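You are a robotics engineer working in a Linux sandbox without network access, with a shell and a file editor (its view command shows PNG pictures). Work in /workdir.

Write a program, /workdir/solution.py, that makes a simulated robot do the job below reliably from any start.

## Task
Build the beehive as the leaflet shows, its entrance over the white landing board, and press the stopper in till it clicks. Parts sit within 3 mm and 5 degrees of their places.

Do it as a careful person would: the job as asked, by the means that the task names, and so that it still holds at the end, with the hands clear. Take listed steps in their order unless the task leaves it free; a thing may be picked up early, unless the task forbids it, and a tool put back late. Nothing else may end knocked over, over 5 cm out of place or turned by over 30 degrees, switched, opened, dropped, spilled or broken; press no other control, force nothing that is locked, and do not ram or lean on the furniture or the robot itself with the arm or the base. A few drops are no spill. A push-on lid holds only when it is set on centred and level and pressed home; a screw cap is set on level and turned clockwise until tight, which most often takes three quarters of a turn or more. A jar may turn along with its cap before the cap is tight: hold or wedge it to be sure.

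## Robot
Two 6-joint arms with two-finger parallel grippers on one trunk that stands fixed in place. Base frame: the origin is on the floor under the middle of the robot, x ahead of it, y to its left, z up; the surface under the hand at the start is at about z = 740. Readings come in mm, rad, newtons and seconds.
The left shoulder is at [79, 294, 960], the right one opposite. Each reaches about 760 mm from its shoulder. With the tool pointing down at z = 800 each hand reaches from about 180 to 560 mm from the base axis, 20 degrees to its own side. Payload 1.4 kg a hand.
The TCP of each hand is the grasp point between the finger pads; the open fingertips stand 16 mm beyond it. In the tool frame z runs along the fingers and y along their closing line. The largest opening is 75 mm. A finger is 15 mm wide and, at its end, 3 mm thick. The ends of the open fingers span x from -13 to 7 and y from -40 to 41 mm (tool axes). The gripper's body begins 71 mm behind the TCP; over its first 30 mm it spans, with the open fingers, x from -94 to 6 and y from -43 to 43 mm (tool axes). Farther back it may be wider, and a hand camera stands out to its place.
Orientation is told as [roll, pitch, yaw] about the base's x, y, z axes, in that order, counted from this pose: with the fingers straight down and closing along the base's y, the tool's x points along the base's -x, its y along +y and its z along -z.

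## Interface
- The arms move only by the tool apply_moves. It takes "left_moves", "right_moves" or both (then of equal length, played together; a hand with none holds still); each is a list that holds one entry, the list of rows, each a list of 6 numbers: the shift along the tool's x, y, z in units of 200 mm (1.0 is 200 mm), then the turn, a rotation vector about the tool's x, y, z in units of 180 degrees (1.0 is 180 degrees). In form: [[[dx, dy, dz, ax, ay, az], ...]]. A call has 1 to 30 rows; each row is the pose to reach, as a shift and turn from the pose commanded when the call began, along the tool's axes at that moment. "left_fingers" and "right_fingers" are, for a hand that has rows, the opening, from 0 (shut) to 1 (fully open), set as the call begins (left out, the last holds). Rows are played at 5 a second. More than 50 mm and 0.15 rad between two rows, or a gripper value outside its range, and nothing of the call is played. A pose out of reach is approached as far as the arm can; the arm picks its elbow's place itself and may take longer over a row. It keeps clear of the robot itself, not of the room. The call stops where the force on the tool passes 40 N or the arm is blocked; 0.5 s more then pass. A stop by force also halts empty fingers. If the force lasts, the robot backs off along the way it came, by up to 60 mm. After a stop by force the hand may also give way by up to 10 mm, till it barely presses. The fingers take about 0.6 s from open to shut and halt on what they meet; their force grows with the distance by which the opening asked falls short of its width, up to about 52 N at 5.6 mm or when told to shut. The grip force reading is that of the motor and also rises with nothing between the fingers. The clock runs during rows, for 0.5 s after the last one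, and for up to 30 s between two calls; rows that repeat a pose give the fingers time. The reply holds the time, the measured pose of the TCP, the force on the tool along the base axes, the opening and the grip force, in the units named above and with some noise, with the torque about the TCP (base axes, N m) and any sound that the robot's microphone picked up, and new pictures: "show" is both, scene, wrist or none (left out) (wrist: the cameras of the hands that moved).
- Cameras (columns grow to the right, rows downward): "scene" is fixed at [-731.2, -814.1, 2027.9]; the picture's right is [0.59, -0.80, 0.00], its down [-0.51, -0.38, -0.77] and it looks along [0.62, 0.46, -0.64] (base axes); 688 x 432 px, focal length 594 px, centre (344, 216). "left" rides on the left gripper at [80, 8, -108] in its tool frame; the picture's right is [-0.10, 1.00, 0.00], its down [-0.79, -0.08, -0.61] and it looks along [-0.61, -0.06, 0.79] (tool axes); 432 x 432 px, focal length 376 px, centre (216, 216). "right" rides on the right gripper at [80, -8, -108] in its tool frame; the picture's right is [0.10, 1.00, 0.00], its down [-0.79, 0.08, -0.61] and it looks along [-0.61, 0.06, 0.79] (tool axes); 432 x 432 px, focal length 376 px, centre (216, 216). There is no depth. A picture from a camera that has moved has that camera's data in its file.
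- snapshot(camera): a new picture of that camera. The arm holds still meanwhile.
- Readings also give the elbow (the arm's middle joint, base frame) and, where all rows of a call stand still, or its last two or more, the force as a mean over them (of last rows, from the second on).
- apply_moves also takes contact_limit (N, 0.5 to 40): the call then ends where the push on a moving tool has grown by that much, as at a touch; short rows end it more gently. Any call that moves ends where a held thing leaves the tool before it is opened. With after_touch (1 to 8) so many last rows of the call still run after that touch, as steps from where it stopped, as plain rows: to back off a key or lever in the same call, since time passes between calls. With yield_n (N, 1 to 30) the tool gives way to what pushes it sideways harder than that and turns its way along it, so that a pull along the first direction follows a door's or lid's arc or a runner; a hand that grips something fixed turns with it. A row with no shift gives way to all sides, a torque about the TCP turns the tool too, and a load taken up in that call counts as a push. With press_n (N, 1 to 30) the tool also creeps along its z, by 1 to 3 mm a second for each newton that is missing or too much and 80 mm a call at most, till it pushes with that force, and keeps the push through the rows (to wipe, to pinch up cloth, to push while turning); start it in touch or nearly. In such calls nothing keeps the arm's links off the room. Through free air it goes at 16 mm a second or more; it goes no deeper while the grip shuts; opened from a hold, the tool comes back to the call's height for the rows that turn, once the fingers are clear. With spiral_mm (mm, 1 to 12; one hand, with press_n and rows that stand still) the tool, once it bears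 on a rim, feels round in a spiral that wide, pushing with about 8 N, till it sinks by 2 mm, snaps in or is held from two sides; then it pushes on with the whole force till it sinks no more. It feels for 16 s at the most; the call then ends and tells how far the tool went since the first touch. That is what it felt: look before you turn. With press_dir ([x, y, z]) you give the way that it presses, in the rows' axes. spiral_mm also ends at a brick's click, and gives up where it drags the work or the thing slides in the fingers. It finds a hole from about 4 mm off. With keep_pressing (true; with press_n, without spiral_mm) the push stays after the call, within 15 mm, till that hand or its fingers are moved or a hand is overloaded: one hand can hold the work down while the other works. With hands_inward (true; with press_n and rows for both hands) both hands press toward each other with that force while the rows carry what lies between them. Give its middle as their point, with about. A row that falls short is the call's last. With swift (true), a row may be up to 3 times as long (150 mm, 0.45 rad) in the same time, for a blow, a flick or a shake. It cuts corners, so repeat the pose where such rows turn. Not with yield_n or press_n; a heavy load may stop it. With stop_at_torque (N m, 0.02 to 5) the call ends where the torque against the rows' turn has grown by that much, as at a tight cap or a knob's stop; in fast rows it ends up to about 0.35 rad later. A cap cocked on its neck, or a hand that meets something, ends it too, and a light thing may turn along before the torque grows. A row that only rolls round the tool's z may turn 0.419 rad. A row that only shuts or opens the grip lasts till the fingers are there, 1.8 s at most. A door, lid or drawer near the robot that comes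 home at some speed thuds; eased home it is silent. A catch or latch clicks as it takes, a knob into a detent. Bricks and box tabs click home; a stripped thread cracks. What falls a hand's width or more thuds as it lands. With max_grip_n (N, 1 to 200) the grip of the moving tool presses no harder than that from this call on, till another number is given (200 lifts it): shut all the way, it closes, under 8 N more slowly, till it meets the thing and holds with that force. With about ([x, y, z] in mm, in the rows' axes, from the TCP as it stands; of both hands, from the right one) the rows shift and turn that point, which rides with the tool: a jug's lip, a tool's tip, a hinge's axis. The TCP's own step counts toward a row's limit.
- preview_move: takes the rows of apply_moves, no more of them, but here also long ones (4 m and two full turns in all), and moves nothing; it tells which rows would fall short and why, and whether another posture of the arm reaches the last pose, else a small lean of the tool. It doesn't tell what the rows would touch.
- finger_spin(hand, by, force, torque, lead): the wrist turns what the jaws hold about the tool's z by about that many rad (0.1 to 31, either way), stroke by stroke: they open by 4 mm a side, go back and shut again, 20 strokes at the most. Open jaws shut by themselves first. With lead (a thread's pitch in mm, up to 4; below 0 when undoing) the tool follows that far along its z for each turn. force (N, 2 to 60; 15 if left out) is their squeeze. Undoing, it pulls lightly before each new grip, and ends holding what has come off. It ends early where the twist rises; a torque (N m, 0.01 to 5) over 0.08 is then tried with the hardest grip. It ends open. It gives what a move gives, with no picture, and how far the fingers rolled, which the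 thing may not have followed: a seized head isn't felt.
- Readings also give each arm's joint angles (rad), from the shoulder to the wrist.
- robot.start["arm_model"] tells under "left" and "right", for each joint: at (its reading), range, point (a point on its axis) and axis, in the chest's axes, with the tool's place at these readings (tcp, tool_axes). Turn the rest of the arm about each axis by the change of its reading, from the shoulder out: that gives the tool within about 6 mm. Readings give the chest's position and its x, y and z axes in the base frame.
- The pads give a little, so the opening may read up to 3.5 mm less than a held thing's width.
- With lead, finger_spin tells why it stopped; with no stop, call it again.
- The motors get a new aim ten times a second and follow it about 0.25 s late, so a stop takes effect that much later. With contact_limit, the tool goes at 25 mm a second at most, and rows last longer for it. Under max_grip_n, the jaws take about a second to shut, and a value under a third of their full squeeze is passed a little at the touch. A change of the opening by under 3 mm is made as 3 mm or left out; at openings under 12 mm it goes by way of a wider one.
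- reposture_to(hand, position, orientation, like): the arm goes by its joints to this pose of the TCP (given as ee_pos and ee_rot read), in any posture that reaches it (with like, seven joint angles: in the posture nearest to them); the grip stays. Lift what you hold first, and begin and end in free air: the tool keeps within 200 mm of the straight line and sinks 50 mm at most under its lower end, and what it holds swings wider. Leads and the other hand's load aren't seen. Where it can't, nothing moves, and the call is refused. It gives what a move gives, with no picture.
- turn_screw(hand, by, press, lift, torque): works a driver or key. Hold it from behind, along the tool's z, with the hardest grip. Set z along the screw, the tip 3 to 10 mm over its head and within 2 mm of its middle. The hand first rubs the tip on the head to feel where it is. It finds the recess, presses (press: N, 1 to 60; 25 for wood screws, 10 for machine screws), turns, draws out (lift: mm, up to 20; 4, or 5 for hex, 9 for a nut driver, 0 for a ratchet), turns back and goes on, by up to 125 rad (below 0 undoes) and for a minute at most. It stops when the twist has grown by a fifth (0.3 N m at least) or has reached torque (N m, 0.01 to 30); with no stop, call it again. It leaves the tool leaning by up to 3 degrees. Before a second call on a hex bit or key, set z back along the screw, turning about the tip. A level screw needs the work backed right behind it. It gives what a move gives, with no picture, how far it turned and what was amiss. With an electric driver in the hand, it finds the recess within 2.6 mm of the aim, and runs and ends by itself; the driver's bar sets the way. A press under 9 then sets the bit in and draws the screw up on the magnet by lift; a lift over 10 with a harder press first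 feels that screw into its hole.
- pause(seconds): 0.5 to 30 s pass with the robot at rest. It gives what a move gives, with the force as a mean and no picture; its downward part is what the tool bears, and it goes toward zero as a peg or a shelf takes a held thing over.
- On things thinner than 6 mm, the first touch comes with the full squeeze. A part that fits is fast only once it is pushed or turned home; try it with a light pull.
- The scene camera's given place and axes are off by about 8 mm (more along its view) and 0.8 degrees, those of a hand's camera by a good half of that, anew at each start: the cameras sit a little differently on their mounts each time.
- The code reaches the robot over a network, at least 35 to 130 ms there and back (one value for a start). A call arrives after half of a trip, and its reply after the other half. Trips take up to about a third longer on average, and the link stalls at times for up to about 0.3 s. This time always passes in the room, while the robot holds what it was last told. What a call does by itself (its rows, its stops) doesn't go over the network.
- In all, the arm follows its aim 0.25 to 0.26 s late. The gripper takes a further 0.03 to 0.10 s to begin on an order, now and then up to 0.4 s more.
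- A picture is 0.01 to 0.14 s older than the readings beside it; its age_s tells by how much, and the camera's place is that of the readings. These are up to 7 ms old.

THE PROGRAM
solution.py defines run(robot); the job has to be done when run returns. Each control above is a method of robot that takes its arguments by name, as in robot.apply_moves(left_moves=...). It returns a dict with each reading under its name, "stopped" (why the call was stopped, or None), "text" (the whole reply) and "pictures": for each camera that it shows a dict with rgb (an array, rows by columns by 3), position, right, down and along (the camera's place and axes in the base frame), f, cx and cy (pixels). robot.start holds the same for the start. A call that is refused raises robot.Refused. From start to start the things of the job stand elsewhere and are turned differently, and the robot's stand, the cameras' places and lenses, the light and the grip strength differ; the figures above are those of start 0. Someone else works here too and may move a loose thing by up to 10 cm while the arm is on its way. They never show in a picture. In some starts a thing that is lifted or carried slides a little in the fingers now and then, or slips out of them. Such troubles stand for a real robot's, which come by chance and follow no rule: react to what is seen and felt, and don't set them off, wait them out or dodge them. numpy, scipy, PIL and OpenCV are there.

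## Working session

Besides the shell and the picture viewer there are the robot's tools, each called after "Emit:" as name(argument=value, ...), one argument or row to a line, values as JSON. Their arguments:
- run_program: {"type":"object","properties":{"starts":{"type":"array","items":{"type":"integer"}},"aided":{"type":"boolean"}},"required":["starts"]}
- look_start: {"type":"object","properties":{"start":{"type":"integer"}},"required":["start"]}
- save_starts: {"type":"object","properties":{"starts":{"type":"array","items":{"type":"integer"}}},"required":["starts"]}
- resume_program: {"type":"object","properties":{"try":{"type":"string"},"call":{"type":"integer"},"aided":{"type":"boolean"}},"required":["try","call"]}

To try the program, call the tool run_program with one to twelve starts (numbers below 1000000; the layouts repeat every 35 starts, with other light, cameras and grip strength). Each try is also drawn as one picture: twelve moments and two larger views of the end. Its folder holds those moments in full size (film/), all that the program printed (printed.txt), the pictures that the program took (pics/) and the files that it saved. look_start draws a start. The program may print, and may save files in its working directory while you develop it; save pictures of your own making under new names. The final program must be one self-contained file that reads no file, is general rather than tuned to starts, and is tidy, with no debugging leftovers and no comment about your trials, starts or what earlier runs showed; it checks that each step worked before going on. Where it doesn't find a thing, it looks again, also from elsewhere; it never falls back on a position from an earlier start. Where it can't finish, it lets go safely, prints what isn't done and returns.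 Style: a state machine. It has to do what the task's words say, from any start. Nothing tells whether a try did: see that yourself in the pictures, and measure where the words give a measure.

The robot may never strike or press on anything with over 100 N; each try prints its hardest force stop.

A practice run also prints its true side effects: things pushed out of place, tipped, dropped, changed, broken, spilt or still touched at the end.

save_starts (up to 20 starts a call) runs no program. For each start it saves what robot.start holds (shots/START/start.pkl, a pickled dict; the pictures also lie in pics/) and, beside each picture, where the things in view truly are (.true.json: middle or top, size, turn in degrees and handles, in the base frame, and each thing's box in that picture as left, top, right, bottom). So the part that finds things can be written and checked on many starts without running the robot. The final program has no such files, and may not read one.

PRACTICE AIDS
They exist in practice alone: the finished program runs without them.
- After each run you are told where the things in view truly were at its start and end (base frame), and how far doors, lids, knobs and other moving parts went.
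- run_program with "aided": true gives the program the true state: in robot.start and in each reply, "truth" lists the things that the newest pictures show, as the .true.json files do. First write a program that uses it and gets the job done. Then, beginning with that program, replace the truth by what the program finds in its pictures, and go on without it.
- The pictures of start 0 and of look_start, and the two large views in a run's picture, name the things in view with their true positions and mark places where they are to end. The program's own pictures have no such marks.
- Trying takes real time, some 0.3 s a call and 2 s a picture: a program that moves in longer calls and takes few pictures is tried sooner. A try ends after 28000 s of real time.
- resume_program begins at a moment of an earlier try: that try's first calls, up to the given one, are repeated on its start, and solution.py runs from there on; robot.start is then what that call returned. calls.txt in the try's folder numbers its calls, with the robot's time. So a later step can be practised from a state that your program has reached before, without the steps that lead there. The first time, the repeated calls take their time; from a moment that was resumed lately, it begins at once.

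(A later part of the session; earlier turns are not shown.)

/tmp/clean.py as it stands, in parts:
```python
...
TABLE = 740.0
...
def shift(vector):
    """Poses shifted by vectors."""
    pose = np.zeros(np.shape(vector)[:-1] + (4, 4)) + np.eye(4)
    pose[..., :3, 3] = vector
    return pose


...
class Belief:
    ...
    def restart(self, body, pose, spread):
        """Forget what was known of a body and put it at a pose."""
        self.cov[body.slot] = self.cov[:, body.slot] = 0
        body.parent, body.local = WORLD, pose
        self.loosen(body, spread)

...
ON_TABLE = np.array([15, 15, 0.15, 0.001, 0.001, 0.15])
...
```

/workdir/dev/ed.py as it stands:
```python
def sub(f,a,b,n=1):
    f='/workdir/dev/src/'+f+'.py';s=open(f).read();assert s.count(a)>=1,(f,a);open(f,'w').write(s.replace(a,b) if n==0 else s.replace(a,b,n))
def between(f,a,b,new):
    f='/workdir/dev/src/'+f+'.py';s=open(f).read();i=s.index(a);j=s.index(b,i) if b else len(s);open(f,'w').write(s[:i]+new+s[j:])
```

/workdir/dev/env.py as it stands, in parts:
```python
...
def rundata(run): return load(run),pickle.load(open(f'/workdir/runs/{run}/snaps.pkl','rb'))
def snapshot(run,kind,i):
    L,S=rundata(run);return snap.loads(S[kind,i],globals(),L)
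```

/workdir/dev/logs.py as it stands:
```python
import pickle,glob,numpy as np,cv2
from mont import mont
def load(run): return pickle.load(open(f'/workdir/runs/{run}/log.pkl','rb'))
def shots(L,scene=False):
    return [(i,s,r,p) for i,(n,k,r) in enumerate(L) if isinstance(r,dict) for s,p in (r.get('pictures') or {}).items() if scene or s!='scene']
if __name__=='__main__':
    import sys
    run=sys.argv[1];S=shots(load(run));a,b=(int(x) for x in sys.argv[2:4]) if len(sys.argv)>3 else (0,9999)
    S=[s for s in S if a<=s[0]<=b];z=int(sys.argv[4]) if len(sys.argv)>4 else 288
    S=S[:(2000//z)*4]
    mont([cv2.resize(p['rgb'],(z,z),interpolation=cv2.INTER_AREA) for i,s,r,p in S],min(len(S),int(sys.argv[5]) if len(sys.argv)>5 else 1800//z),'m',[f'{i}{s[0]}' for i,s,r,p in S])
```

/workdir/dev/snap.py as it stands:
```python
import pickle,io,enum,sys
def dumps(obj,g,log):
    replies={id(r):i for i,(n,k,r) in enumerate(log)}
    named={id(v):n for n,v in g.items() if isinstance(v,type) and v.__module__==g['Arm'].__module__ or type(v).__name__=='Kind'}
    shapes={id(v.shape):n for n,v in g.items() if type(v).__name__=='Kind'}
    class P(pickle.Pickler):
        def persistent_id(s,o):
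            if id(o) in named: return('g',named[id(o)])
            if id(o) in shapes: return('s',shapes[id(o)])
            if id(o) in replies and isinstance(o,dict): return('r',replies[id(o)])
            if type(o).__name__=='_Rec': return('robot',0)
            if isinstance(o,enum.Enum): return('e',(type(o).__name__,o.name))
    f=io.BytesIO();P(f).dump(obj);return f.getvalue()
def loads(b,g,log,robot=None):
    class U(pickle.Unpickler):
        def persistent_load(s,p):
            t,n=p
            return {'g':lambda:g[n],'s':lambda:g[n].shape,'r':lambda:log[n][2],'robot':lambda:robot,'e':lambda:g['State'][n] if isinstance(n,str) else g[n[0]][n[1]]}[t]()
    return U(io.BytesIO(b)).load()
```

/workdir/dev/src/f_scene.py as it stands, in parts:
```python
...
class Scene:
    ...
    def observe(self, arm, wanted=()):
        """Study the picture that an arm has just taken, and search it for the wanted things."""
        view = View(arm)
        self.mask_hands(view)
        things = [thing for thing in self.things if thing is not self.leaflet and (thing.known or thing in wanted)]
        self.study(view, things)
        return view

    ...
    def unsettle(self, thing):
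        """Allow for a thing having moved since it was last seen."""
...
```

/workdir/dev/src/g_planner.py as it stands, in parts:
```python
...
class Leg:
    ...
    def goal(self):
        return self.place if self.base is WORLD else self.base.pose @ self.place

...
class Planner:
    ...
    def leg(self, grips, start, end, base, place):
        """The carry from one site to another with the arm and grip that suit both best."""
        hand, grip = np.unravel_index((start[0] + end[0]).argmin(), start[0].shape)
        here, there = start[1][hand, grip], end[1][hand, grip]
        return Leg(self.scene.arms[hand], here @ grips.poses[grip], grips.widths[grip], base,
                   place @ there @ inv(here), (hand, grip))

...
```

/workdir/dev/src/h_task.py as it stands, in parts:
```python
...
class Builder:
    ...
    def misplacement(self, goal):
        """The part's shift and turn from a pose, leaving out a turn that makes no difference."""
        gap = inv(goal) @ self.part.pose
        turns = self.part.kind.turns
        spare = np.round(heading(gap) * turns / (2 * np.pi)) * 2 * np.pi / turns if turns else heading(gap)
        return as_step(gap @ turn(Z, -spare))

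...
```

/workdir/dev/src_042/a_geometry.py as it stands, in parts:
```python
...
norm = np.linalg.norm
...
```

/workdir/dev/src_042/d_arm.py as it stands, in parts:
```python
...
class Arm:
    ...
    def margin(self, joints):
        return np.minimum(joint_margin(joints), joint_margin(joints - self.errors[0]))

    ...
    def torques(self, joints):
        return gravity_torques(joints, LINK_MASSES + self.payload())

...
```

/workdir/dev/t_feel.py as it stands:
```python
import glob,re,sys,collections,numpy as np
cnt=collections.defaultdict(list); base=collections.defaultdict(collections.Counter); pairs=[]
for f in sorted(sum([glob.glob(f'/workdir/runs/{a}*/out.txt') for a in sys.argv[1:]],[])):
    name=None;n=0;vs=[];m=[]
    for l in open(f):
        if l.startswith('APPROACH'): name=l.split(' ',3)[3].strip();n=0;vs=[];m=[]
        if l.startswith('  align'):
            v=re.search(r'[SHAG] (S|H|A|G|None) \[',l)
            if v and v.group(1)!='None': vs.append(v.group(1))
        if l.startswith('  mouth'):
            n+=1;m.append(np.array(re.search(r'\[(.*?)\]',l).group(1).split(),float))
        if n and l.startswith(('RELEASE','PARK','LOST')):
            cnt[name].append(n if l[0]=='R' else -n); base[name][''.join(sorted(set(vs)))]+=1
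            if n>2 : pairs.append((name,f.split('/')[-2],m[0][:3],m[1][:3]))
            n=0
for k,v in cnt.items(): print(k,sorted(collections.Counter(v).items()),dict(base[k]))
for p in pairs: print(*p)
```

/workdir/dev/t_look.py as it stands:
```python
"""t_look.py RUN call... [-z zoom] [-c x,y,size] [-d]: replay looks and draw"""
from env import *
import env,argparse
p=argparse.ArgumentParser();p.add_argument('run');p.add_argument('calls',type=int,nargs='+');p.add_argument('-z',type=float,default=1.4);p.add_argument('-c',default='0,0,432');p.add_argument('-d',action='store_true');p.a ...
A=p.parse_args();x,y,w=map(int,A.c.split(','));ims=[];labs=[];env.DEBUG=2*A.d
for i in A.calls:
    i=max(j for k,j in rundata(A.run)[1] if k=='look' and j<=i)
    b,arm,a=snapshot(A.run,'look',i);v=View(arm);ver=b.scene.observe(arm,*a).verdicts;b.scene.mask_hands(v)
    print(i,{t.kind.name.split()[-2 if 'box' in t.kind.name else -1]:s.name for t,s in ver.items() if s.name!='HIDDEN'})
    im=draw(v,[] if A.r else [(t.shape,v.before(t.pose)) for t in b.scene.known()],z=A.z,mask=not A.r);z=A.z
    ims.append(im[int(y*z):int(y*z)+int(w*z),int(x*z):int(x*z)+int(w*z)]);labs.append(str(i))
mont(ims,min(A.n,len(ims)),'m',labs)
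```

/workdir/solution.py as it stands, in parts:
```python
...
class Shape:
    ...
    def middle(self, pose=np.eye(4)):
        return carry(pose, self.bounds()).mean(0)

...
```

```bash
cd /workdir; cp -r dev/src dev/src_044; python3 dev/t_feel.py 044; for d in runs/044_*; do echo "== $d"; grep -E "NOTE|ELSEWHERE|PARK|FIND|LOST|INJECT|SQUARE|Not done|TOW|tight" $d/out.txt | grep -v "snap" | cut -c1-140 | head -12; grep -B1 -E "(spout|divider|cup) is in its place" $d/out.txt | grep check | cut -c1-120; done
```

```text
yellow nest box [(1, 7), (3, 1)] {'H': 5, 'S': 3}
entrance spout [(1, 8), (2, 1)] {'S': 9}
brood divider [(1, 2), (2, 1), (3, 4), (6, 1)] {'S': 8}
green brood box [(1, 6), (2, 2)] {'H': 3, 'S': 5}
blue honey box [(1, 7), (2, 1)] {'H': 7, 'S': 1}
feeder cup [(-2, 1), (1, 15), (2, 1)] {'S': 16, 'A': 1}
red hive roof [(1, 6), (2, 1), (3, 1)] {'H': 8}
vent stopper [(1, 5), (2, 2), (4, 1)] {'S': 8}
vent stopper 044_start40 [-0.2  0.9  8.4] [-2.1 -0.8  9.3]
brood divider 044_start41 [-1.  -1.8  7.3] [0.2 1.4 6.8]
red hive roof 044_start41 [-1.8 -1.1  9.7] [-1.1 -0.2 10. ]
brood divider 044_start59 [-0.1 -0.4  6.8] [ 1.3 -0.6  6.3]
brood divider 044_start69 [-2.2  1.3  7.7] [ 0.6 -1.6  7.7]
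brood divider 044_start80 [-1.8 -2.3  7.4] [-0.  -0.   7.5]
yellow nest box 044_start94 [-0.8  3.3 10.2] [-1.   1.  10.6]
brood divider 044_start94 [-0.7  0.9  7.1] [ 0.8 -0.1  6.5]
== runs/044_start37
   ELSEWHERE call 18 yellow nest box [329.0, 363.0, 770.0] -93.0 0 was [[300.0, 320.0, 770.0]]
   NOTE call 65 right OOR: row 9 (row 9: the arm would meet the robot's body; short by 5.0 mm and 0.017 rad)
   NOTE call 66 right OOR: row 1 (row 1: the arm would meet the robot's body; short by 8.0 mm and 0.017 rad)
   NOTE call 67 right OOR: row 1 (row 1: the arm would meet the robot's body; short by 7.0 mm and 0.017 rad)
  check ['S'] [ 0.2 -0.  -1.5  3.3 -2.1  0.3] | true [-1.2 -0.5 -1.7] yaw 0 tilt 3
  check ['S'] [-2.3 -1.2  1.   0.3 -0.5 -0.3] | true [-1.  -0.3  0.5] yaw 0 tilt 0
  check ['S'] [ 1.  -0.3  0.6  0.3 -0.5  0. ] | true [ 1.2 -0.6  0.1] yaw 67 tilt 0
  check ['S'] [ 0.8  0.  -0.1  0.5 -0.5  0. ] | true [0.  0.  0.1] yaw 18 tilt 0
== runs/044_start40
FIND #130 t=332 
   NOTE call 154 stopped in row 7 (left hand): the held thing left the tool; 
LOST #154 t=386 
FIND #156 t=390 
  check ['S'] [ 0.   0.  -1.5  3.3 -1.6  0.1] | true [ 0.  -1.  -1.7] yaw 0 tilt 3
  check ['S'] [ 1.  -0.1  1.6 -0.3  0.3  0.2] | true [ 1.  -1.   0.5] yaw 0 tilt 0
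  check ['S'] [ 1.  -0.3 -0.  -0.1  0.1  0. ] | true [-0.5  0.9  0.1] yaw 60 tilt 0
  check ['S'] [-0.2 -0.4  0.1 -1.1  0.1  0. ] | true [-1.  -0.3  0.1] yaw -28 tilt 0
== runs/044_start41
   NOTE call 110 stopped in row 6 (left hand): the held thing left the tool; 
LOST #110 t=268 
  check ['S'] [-0.   0.2 -1.5  3.3 -1.5 -0.8] | true [ 0.  -1.  -1.7] yaw 0 tilt 3
  check ['S'] [-1.   1.   1.5 -0.4 -0.2  0.2] | true [-1.   1.   0.5] yaw 0 tilt 0
  check ['S'] [ 0.1 -0.6  1.   0.2 -0.1  0. ] | true [ 0.9 -0.5  0.1] yaw 59 tilt 0
  check ['S'] [ 0.2  0.5  0.   0.2 -0.1  0. ] | true [-0.   0.   0.1] yaw -83 tilt 0
== runs/044_start59
  check ['S'] [-0.2  0.2 -1.5  3.3  2.7  0.5] | true [ 1.  -0.  -1.7] yaw 1 tilt 3
  check ['S'] [-0.3 -0.4  0.9  0.1  0.4 -0.2] | true [0.  0.  0.5] yaw 0 tilt 0
  check ['S'] [ 0.5 -0.8  0.5  0.  -0.2  0. ] | true [-0.5 -0.9  0.1] yaw 28 tilt 0
  check ['S'] [ 0.8 -1.  -0.1  0.1 -0.9  0. ] | true [0.  0.  0.1] yaw -73 tilt 0
== runs/044_start69
   NOTE call 119 stopped in row 6 (left hand): the held thing left the tool; 
LOST #119 t=296 
  check ['S'] [ 0.  -0.  -1.5  3.4 -0.3  0.1] | true [-0.7 -0.1 -1.7] yaw 0 tilt 3
  check ['S'] [-0.3  1.4  1.1 -0.3  0.1 -0.1] | true [0.1 1.  0.5] yaw 0 tilt 0
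  check ['S'] [ 1.3 -0.2  0.1 -0.3 -1.1 -0. ] | true [-0.7 -0.7  0.1] yaw 38 tilt 0
  check ['S'] [ 0.2 -0.3  0.3 -0.7 -0.1 -0. ] | true [-0.1  1.2  0.1] yaw -43 tilt 0
== runs/044_start80
SQUARE #59 t=147 
  check ['S'] [-0.3  0.4 -1.5  3.4  0.6  0.1] | true [ 0.  -0.2 -1.7] yaw 0 tilt 3
  check ['S'] [-0.9 -1.2  1.4 -0.5 -0.1 -0.1] | true [-1.1 -0.9  0.5] yaw 0 tilt 0
  check ['S'] [ 0.2 -0.4  0.3 -0.  -0.8 -0. ] | true [ 0.2 -0.7  0.1] yaw -30 tilt 0
  check ['S'] [ 0.3 -0.4  0.2  0.2 -0.3  0. ] | true [ 0.1 -0.3  0.1] yaw -23 tilt 0
== runs/044_start94
   ELSEWHERE call 18 feeder cup [635.0, -27.0, 753.0] -76.0 0 was [[656.0, 62.0, 753.0]]
FIND #19 t=63 
PARK #179 t=442 
FIND #187 t=459 
  check ['S'] [-0.  -0.8 -1.6  3.4  1.3 -0.1] | true [ 1.  -1.  -1.7] yaw 0 tilt 3
  check ['S'] [ 1.1  0.8  1.2  0.3 -0.1 -0.7] | true [1.  1.  0.5] yaw 0 tilt 0
  check ['S'] [ 0.8 -0.4 -0.2 -0.6 -0.1 -0. ] | true [0.3 1.  0.1] yaw 31 tilt 0
  check ['S'] [ 0.2 -0.6  0.  -0.3 -0.5 -0. ] | true [-1.   0.3  0.1] yaw -58 tilt 0
== runs/044_start97
  check ['S'] [-0.3  0.4 -1.5  3.3 -0.7  0.2] | true [-0.2  0.5 -1.7] yaw 0 tilt 3
  check ['S'] [-0.   1.6  1.  -0.4 -0.1  0.3] | true [0.  0.  0.5] yaw 0 tilt 0
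  check ['S'] [ 0.  -1.1 -0.2 -1.2  0.2  0. ] | true [-0.1  0.9  0.1] yaw 21 tilt 0
  check ['S'] [-0.5 -0.7  1.2  0.  -0.4  0. ] | true [ 0.6 -0.3  0.1] yaw 63 tilt 0
```

```bash
cd /workdir; awk '/honey box is in its place/,/FIND #187/' runs/044_start94/out.txt | grep -v "allows\|^INSERT\|^ALIGN" | cut -c1-150 | head -34; for s in 40 41 69; do echo == $s; grep -B6 -A9 "^LOST" runs/044_start$s/out.txt | grep -v "allows\|^INSERT\|^ALIGN" | cut -c1-140; done
```

```text
355 s: the blue honey box is in its place.
CHOOSE #142 t=355 
  plan cost 4.9 left tilt 28 hold 0 to seat
APPROACH #142 t=355 feeder cup
  seen SEEN [ 0.2 -0.2 -0.  -0.  -0.   0. ]
  seen SEEN [-0.  -0.2  0.  -0.  -0.  -0. ]
GRASP #149 t=370 
  off grip SEEN [ 1.7  0.6  0.9  0.2 -0.  -0. ]
  in hand SEEN 26.2 [-0.8 -0.2  0.4  0.6 -0.2  0.5]
CARRY #151 t=374 
  carried True [0. 0. 0.] SEEN ['H', 'H', 'S', 'S'] [-0.   0.2 -0.  -0.  -0.   0.1]
  align  S S [ 2.4 -0.4 11.5 -0.2 -0.5 -0. ] +- [0.6 0.4 0.3] | true [ 1.2  0.7 12.1] yaw 31 tilt 0
  mouth [ 0.5  1.4 -0.5  0.3  0.4 -0. ] | true [-0.7  1.2  1.1] yaw 31 tilt 0
  home [ 0.6 -0.3  0.2 -0.2 -0.3 -0. ] | true [-1.   0.3  0.1] yaw 31 tilt 0
RELEASE #156 t=387 
CHECK #159 t=392 
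  check ['S'] [ 0.8 -0.4 -0.2 -0.6 -0.1 -0. ] | true [0.3 1.  0.1] yaw 31 tilt 0
392 s: the feeder cup is in its place.
CHOOSE #159 t=392 
  plan cost 6.2 right tilt 35 hold 0 to seat
APPROACH #159 t=392 feeder cup
  seen AMISS [-0.  0.  0. -0.  0.  0.]
  seen SEEN [-1.7  2.8  0.1  0.   0.  -5.4]
GRASP #168 t=413 
  off grip SEEN [-3.4 -1.4 -3.7  2.5 -0.4  3.5]
  in hand SEEN 26.6 [-0.9 -0.1  1.1  0.9  1.1  0.3]
CARRY #170 t=417 
  carried True [0. 0. 0.] SEEN ['H', 'H', 'H', 'S'] [-5.  -3.6 -6.1 -0.7  1.  -0.6]
  align  S A [-1.1  2.1 12.7  0.4 -0.3  0. ] +- [0.5 0.6 0.4] | true [-4.  -1.   7.1] yaw -74 tilt 0
  mouth [ 1.1  2.6  3.6  0.2 -0.4  0. ] | true [-1.   0.   0.1] yaw -74 tilt 0
  align  S A [ 2.9 -1.5 12.2  0.  -0.2  0. ] +- [0.7 0.8 0.7] | true [ 1.  -4.   8.1] yaw -75 tilt 1
  align  S A [ 1.6  2.6  8.4  0.  -0.5  0. ] +- [0.5 0.6 0.4] | true [-1.   0.   4.1] yaw -74 tilt 0
  align  S A [-0.5 -0.4 12.3 -0.1  0.1  0. ] +- [0.5 0.6 0.4] | true [-3.  -2.   7.1] yaw -74 tilt 1
  mouth [ 1.9  0.2  3.5  0.6 -0.6  0. ] | true [-1.   0.   1.1] yaw -74 tilt 0
== 40
  seen SEEN [ 0.1  0.   0.  -0.  -0.   0. ]
GRASP #151 t=379 
  off grip SEEN [-1.8 -0.4 -0.7 -0.1 -0.3 -0.1]
  in hand SEEN 17.7 [ 0.  -0.2 -0.3  0.1  0.   0.1]
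CARRY #153 t=383 
   NOTE call 154 stopped in row 7 (left hand): the held thing left the tool; 
LOST #154 t=386 
CHOOSE #156 t=390 
FIND #156 t=390 
CHOOSE #157 t=392 
  plan cost 5.4 left tilt 22 hold 0 to seat
APPROACH #157 t=392 red hive roof
  seen SEEN [ 0.1  0.2  0.   0.  -0.   0.1]
  seen SEEN [0.  0.2 0.  0.  0.  0.1]
GRASP #162 t=418 
  off grip SEEN [-0.3 -1.6  1.5  0.1 -0.1  0. ]
== 41
APPROACH #101 t=249 green brood box
  seen SEEN [-0.6 -0.2 -0.  -0.   0.  -0. ]
  seen SEEN [-0.8 -0.2 -0.1 -0.  -0.   0.1]
GRASP #108 t=264 
  off grip SEEN [ 0.3 -0.7 -1.  -0.   0.2 -0. ]
   NOTE call 110 stopped in row 6 (left hand): the held thing left the tool; 
LOST #110 t=268 
CHOOSE #112 t=272 
EXAMINE #112 t=272 
CHOOSE #113 t=294 
  plan cost 3.2 left tilt 0 hold 1 to seat
APPROACH #113 t=294 green brood box
  seen SEEN [-13.7   1.7   3.3  -0.3   0.8   0.1]
CHOOSE #114 t=327 
  plan cost 3.2 left tilt 0 hold 3 to seat
APPROACH #114 t=327 green brood box
== 69
APPROACH #112 t=280 blue honey box
  seen SEEN [-0.1 -0.2 -0.  -0.   0.  -0.1]
  seen SEEN [-0.2 -0.2 -0.  -0.  -0.  -0.1]
GRASP #117 t=292 
  off grip SEEN [-0.8 -0.9  0.8  0.2  0.1 -0.1]
   NOTE call 119 stopped in row 6 (left hand): the held thing left the tool; 
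LOST #119 t=296 
CHOOSE #121 t=300 
  plan cost 3.5 left tilt 7 hold 0 to seat
APPROACH #121 t=300 blue honey box
  seen SEEN [-0.   0.4 -0.  -0.   0.   0. ]
  seen SEEN [-0.2  0.6 -0.  -0.  -0.   0.1]
GRASP #127 t=330 
  off grip SEEN [ 0.9 -1.1 -0.1  0.1  0.2 -0.1]
  in hand SEEN 19.8 [ 0.3 -0.2  0.   0.1 -0.1  0.1]
CARRY #129 t=333 
```

```bash
cd /workdir/dev; python3 t_look.py 044_start94 162 165 168 170 172 174 -z 1.2 -d 2>&1 | cut -c1-170 | grep -v "^     try" | head -70
```

```text
view right [629. -35. 817.]
   track red hive roof blur 3.7 share 0.16 q 0.75 n 60 71
   track feeder cup blur 3.5 share 1.00 q 0.51 n 83 86
162 {'roof': 'AMISS', 'cup': 'AMISS'}
view right [628. -30. 789.]
   track red hive roof blur 4.2 share 0.22 q 0.82 n 62 2
   track hive floor blur 8.1 share 0.13 q 0.94 n 21 3
   track feeder cup blur 1.7 share 1.00 q 0.90 n 82 22
164 {'roof': 'SEEN', 'floor': 'SEEN', 'cup': 'SEEN'}
view right [631. -27. 771.]
   track red hive roof blur 2.7 share 0.25 q 0.79 n 70 3
   track hive floor blur 1.2 share 0.12 q 0.90 n 19 1
   track feeder cup blur 1.2 share 1.00 q 0.83 n 83 6
168 {'roof': 'SEEN', 'floor': 'SEEN', 'cup': 'SEEN'}
view right [629. -26. 804.]
   track red hive roof blur 2.1 share 0.17 q 0.82 n 51 10
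   held feeder cup q 0.78 n 58 3 [-0.97 -0.19  1.66  0.89  1.37  0.09]
   track hive floor blur 1.0 share 0.11 q 0.95 n 18 0
170 {'roof': 'SEEN', 'cup': 'SEEN', 'floor': 'SEEN'}
view right [518.  67. 956.]
   held feeder cup q 0.77 n 60 1 [-0.29 -0.1   0.73 -0.13 -0.16  0.26]
   track blue honey box blur 2.6 share 0.44 q 0.81 n 142 76
   track feeder cup blur 1.1 share 0.27 q 0.88 n 22 7
171 {'cup': 'SEEN', 'honey': 'SEEN'}
view right [513.  65. 913.]
   track blue honey box blur 2.5 share 0.44 q 0.55 n 162 208
   held feeder cup q 0.85 n 60 0 [ 0.12 -0.1  -0.32 -0.13 -0.16  0.15]
   track feeder cup blur 2.6 share 0.78 q 0.54 n 64 4
173 {'honey': 'AMISS', 'cup': 'SEEN'}
```

View /workdir/pics/m.png

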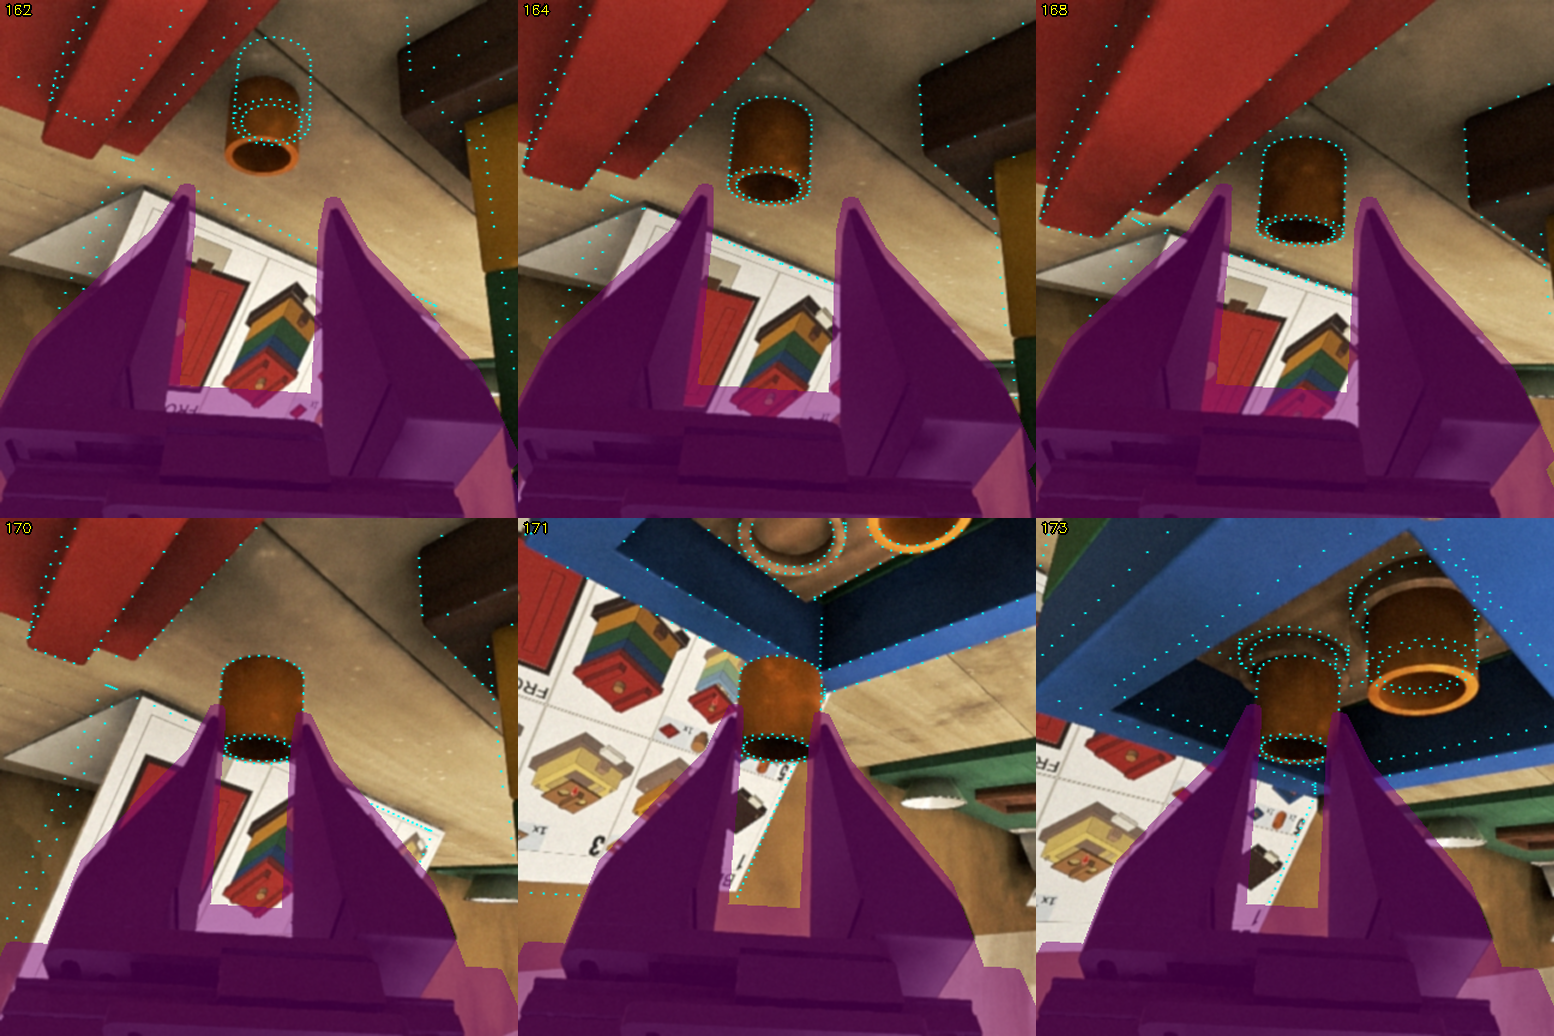

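```bash
cd /workdir/dev; python3 - <<'E'
from env import *
import env
run='044_start94';L=load(run)
for i in list(range(160,165))+list(range(170,174)):
    n,k,r=L[i];p=(r.get('pictures') or {}).get('right')
    print(i,r['clock'],len(k.get('right_moves',[[]])[0]),r['right_ee_pos'],r['right_ee_rot'],r['right_joint angles'],p and {a:b for a,b in p.items() if 'age' in a},r['right_ft_force'])
for i in (162,164,171,173):
    b,arm,a=snapshot(run,'look',i);print(i,((arm.aim-arm.motors)*1000).round(),arm.sense,(arm.errors[2]*1000).round(1),arm.margin(arm.joints).round(2),(arm.joints*57.3).round(), arm.torques(arm.motors).round(2))
E
```

```text
160 395.9 0 [223.3, -428.3, 985.3] [0.0, 0.026, -0.002] [-0.546, -0.087, 0.0, 1.892, 1.36, 1.585, -0.545] None [-0.1, -0.1, 1.2]
161 396.7 0 [223.3, -428.3, 985.3] [0.0, 0.026, -0.002] [-0.545, -0.087, 0.0, 1.892, 1.36, 1.585, -0.545] None [0.8, -0.1, 0.5]
162 400.8 17 [628.7, -31.9, 830.9] [0.045, -0.679, 0.65] [0.401, 1.189, 0.0, 0.668, 0.628, 1.372, -0.195] {'age_s': 0.019} [-3.1, -0.8, -1.0]
163 402.4 4 [627.2, -27.6, 803.8] [0.054, -0.681, 0.649] [0.407, 1.216, 0.0, 0.723, 0.546, 1.367, -0.192] None [-6.0, -3.3, 1.0]
164 404.8 9 [628.6, -27.6, 803.9] [0.044, -0.682, 0.658] [0.408, 1.218, 0.0, 0.719, 0.545, 1.37, -0.197] {'age_s': 0.038} [-15.5, -4.9, -0.1]
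170 416.8 5 [632.6, -27.5, 819.2] [0.04, -0.695, 0.654] [0.405, 1.215, 0.0, 0.674, 0.583, 1.372, -0.194] {'age_s': 0.022} [-8.1, -3.6, -3.0]
171 420.6 12 [518.0, 71.8, 972.6] [0.078, -0.722, 0.653] [0.661, 0.834, 0.0, 0.803, 0.782, 1.496, 0.005] {'age_s': 0.035} [14.1, 8.6, 3.4]
172 422.5 5 [512.7, 69.4, 927.5] [0.073, -0.697, 0.651] [0.665, 0.812, 0.0, 1.007, 0.627, 1.506, 0.01] None [-1.7, -1.5, -1.4]
173 424.8 9 [513.6, 68.6, 927.8] [0.075, -0.696, 0.648] [0.663, 0.813, 0.0, 1.002, 0.628, 1.506, 0.012] {'age_s': 0.031} [3.6, 3.2, 0.5]
162 [  5.  23. -44.  21.   9.  -6.] [ 1.  1. -1.  1.  1. -1.] [-2.9 -1.3 -0.5 -0.3 -0.9 -1. ] 0.22 [ 24.  69. -51. -50.  10.  14.] [ 0.   14.03  6.1   0.94 -0.08  0.  ]
164 [ 0. -0. -4. -8.  0.  1.] [0. 0. 0. 0. 0. 0.] [-2.9 -1.3 -0.5 -0.3 -0.9 -1. ] 0.27 [ 24.  71. -48. -55.  10.  14.] [ 0.   14.11  6.08  0.94 -0.08  0.  ]
171 [  3. -15.  16. -16.  -9.  -8.] [ 1. -1.  1. -1. -1. -1.] [-2.9 -1.2 -0.6 -0.3 -0.9 -0.9] 0.36 [ 39.  48. -44. -41.   3.   3.] [ 0.   12.45  6.1   1.04 -0.03  0.  ]
173 [  1.   4. -13.  10.  -1.   0.] [0. 0. 0. 0. 0. 0.] [-2.9 -1.1 -0.8 -0.3 -0.9 -0.9] 0.55 [ 39.  47. -32. -50.   2.   2.] [ 0.   12.42  6.19  1.01 -0.03  0.  ]
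```

```bash
cd /workdir; python3 - <<'E'
import glob,re,numpy as np
n=0;m=0
for f in sorted(glob.glob('/workdir/runs/03[5-9]*/out.txt')+glob.glob('/workdir/runs/04*/out.txt')):
    plan='';prev=''
    for l in open(f):
        if 'plan cost' in l: plan=' '.join(l.split()[3:6])
        if l[0].isupper() and '#' in l:
            st=l.split()[1]
            if l.startswith('APPROACH'): name=l.split()[-1]
        if l.startswith('  carried'):
            n+=1;v=np.array(re.findall(r'\[([^\[\]]*)\]',l)[-1].split(),float)
            if np.linalg.norm(v[:3])>2.5 and not prev.startswith('INJECT'): print(f.split('/')[-2],st,name,plan,'carried',v)
        if l.startswith('  seen'):
            m+=1
            if 'AMISS' in l: print(f.split('/')[-2],st,name,plan,'AMISS')
        prev=l
print(n,m)
E
```

```text
035_start44 #315 stopper right tilt -16 AMISS
035_start44 #315 stopper right tilt -16 AMISS
035_start49 #265 stopper left tilt 28 AMISS
035_start49 #265 stopper left tilt 28 AMISS
035_start49 #273 stopper right tilt 42 AMISS
035_start49 #292 stopper right tilt -16 AMISS
035_start50 #287 stopper left tilt 18 AMISS
035_start50 #287 stopper left tilt 18 AMISS
035_start50 #296 stopper left tilt 18 AMISS
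035_start50 #296 stopper left tilt 18 AMISS
035_start50 #302 stopper left tilt -16 AMISS
035_start50 #302 stopper left tilt -16 AMISS
036_start52 #108 divider left tilt -8 carried [ 1.4  1.9 -1.   0.3  0.2  0.5]
036_start53 #213 cup left tilt 14 carried [ 1.3  5.3 -1.7 -1.4 -0.2 -1.3]
036_start57 #56 spout left tilt 22 carried [ 0.9  2.4  1.  -0.4 -0.7  0. ]
037_start64 #139 box left tilt 7 AMISS
038_start19 #89 spout left tilt 7 AMISS
038_start19 #142 spout left tilt 0 AMISS
038_start19 #142 spout left tilt 0 AMISS
038_start7 #216 spout right tilt 22 AMISS
038_start7 #222 spout right tilt 22 AMISS
038_start7 #226 spout right tilt 22 AMISS
038_start7 #232 spout right tilt 22 AMISS
041_start16 #117 box left tilt 0 AMISS
041_start24 #146 box left tilt 14 carried [-2.8  1.3 -0.1  0.  -0.   1. ]
044_start94 #159 cup right tilt 35 AMISS
044_start94 #170 cup right tilt 35 carried [-5.  -3.6 -6.1 -0.7  1.  -0.6]
486 1451
```

```bash
cd /workdir/dev; python3 - <<'E' 2>&1 | grep -v "^     try" | cut -c1-150
from env import *
import env
D6=np.array([1,1,1,57.3,57.3,57.3])
for run,i in (('044_start94',173),('044_start94',176)):
    i=max(j for k,j in rundata(run)[1] if k=='look' and j<=i)
    b,arm,a=snapshot(run,'look',i)
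    env.DEBUG=0
    b.scene.unsettle(b.leg.base)
    env.DEBUG=2
    v=b.scene.observe(arm,*a);print(i,v.verdicts[b.leg.base],(b.misplacement(b.leg.goal())*D6).round(1))
E
grep -n "align" ../runs/044_start94/out.txt | sed -n 1,200p | grep " A " | head -3
```

```text
view right [513.  65. 913.]
   track blue honey box blur 23.9 share 0.44 q 0.58 n 162 4
   held feeder cup q 0.85 n 60 0 [ 0.12 -0.09 -0.33 -0.13 -0.16  0.14]
   track feeder cup blur 0.7 share 0.78 q 0.63 n 64 3
173 Verdict.SEEN [-6.1 -5.2  9.  -0.   0.   0. ]
view right [516.  62. 913.]
   track blue honey box blur 24.0 share 0.45 q 0.63 n 165 5
   held feeder cup q 0.83 n 59 2 [ 0.24 -0.2  -0.49  0.13  0.21 -0.18]
   track feeder cup blur 0.7 share 0.77 q 0.94 n 64 14
176 Verdict.SEEN [ 1.6 -4.9  7.6 -0.  -0.2 -0. ]
200:  align  S A [-1.1  2.1 12.7  0.4 -0.3  0. ] +- [0.5 0.6 0.4] | true [-4.  -1.   7.1] yaw -74 tilt 0
205:  align  S A [ 2.9 -1.5 12.2  0.  -0.2  0. ] +- [0.7 0.8 0.7] | true [ 1.  -4.   8.1] yaw -75 tilt 1
206:  align  S A [ 1.6  2.6  8.4  0.  -0.5  0. ] +- [0.5 0.6 0.4] | true [-1.   0.   4.1] yaw -74 tilt 0
```

```bash
cd /workdir; cat dev/clean.py; python3 dev/clean.py; wc -l solution.py; grep -n "DEBUG\|open(\|pickle\|truth\|TRUTH\|D6" solution.py; sed -n 1,60p solution.py
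```

```text
import glob, re, ast, sys, collections
src = '\n\n'.join(open(f).read().strip('\n') + '\n' for f in sorted(glob.glob('/workdir/dev/src/*.py')))
src = ''.join(l for l in src.splitlines(True) if not l.strip().startswith('DEBUG'))
src = re.sub(r'\n{4,}', '\n\n\n', src).rstrip('\n') + '\n'
src = src.replace('def run(self, state=State.SURVEY):\n', 'def run(self):\n        state = State.SURVEY\n')
out = sys.argv[1] if len(sys.argv) > 1 else '/workdir/solution.py'
open(out, 'w').write(src)
tree = ast.parse(src)
for i, l in enumerate(src.splitlines(), 1):
    if len(l) > 120 or l != l.rstrip(): print('long', i, len(l), l[:150])
loads = collections.Counter([n.id for n in ast.walk(tree) if isinstance(n, ast.Name) and isinstance(n.ctx, ast.Load)] + [n.attr for n in ast.walk(tree) if isinstance(n, ast.Attribute) and isinstance(n.ctx, ast.Load)])
defs = {n.name for n in ast.walk(tree) if isinstance(n, (ast.FunctionDef, ast.ClassDef))} | {n.id for n in ast.walk(tree) if isinstance(n, ast.Name) and isinstance(n.ctx, ast.Store)} | {n.attr for n in ast.walk(tree) if isinstance(n, ast.Attribute) and isinstance(n.ctx, ast.Store)}
print('never read:', sorted(d for d in defs if not loads[d] and not d.startswith('_')))
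for f in ast.walk(tree):
    if isinstance(f, ast.FunctionDef):
        st = {n.id for n in ast.walk(f) if isinstance(n, ast.Name) and isinstance(n.ctx, ast.Store)} | {a.arg for a in f.args.args}
        ld = {n.id for n in ast.walk(f) if isinstance(n, ast.Name) and isinstance(n.ctx, ast.Load)}
        if st - ld - {'_', 'self'}: print('unused in', f.name, st - ld - {'_', 'self'})
assert not re.search(r'DEBUG|TRUTH|TRACE|D6|truth|open\(', src)
print(len(src.splitlines()), 'lines')
long 2235 122         self.belief.restart(part, shift([*middle[:2], max([top for top in tops if top < middle[Z]] + [TABLE])]), ON_TABLE)
never read: ['align', 'approach', 'check', 'choose', 'examine', 'finish', 'grasp', 'insert', 'lost', 'park', 'press', 'release', 'survey', 'tow']
2252 lines
2252 solution.py
"""Builds the beehive of the leaflet with two arms and their hand cameras.

Every part is found by its colour and measured by fitting its edges. One Kalman filter
holds the parts' poses together with the errors of the arms and of the camera mounts.
A state machine fetches the parts in the leaflet's order, lines each one up by sight,
sets it in and checks it. Lengths are in mm, angles in rad, poses are 4 x 4 matrices.
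"""
import collections
import enum
import functools
import itertools
from dataclasses import dataclass

import cv2
import numpy as np
from scipy.linalg import block_diag
from scipy.spatial.transform import Rotation

# ---------------------------------------------------------------- geometry

X, Y, Z = 0, 1, 2
TABLE = 740.0
WORK_AREA = np.array([[130.0, -600.0], [900.0, 820.0]])
inv = np.linalg.inv
norm = np.linalg.norm
rad = np.radians


def turn(axis, angle):
    """Poses turned about a coordinate axis."""
    i, j = (axis + 1) % 3, (axis + 2) % 3
    pose = np.zeros(np.shape(angle) + (4, 4)) + np.eye(4)
    pose[..., i, i] = pose[..., j, j] = np.cos(angle)
    pose[..., j, i] = np.sin(angle)
    pose[..., i, j] = -np.sin(angle)
    return pose


def shift(vector):
    """Poses shifted by vectors."""
    pose = np.zeros(np.shape(vector)[:-1] + (4, 4)) + np.eye(4)
    pose[..., :3, 3] = vector
    return pose


def lift(height):
    return shift([0, 0, height])


def as_pose(step):
    """The pose of a shift and a rotation vector."""
    pose = shift(step[:3])
    pose[:3, :3] = Rotation.from_rotvec(step[3:]).as_matrix()
    return pose


def as_step(pose):
    """The shift and rotation vector of poses."""
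    return np.concatenate([pose[..., :3, 3], Rotation.from_matrix(pose[..., :3, :3]).as_rotvec()], -1)
```

```bash
cd /workdir/dev; python3 - <<'E'
from ed import *
sub('h_task','''        self.belief.restart(part, shift([*middle[:2], max([top for top in tops if top < middle[Z]] + [TABLE])]), ON_TABLE)
''','''        landing = max([top for top in tops if top < middle[Z]] + [TABLE])
        self.belief.restart(part, shift([*middle[:2], landing]), ON_TABLE)
''')
E
cd ..; python3 dev/clean.py; cp solution.py dev/sol_045.py; cp -r dev/src dev/src_045; md5sum solution.py
```

```text
never read: ['align', 'approach', 'check', 'choose', 'examine', 'finish', 'grasp', 'insert', 'lost', 'park', 'press', 'release', 'survey', 'tow']
2253 lines
8f1d142bd3046c8e821d76bb8a9c0b83  solution.py
```

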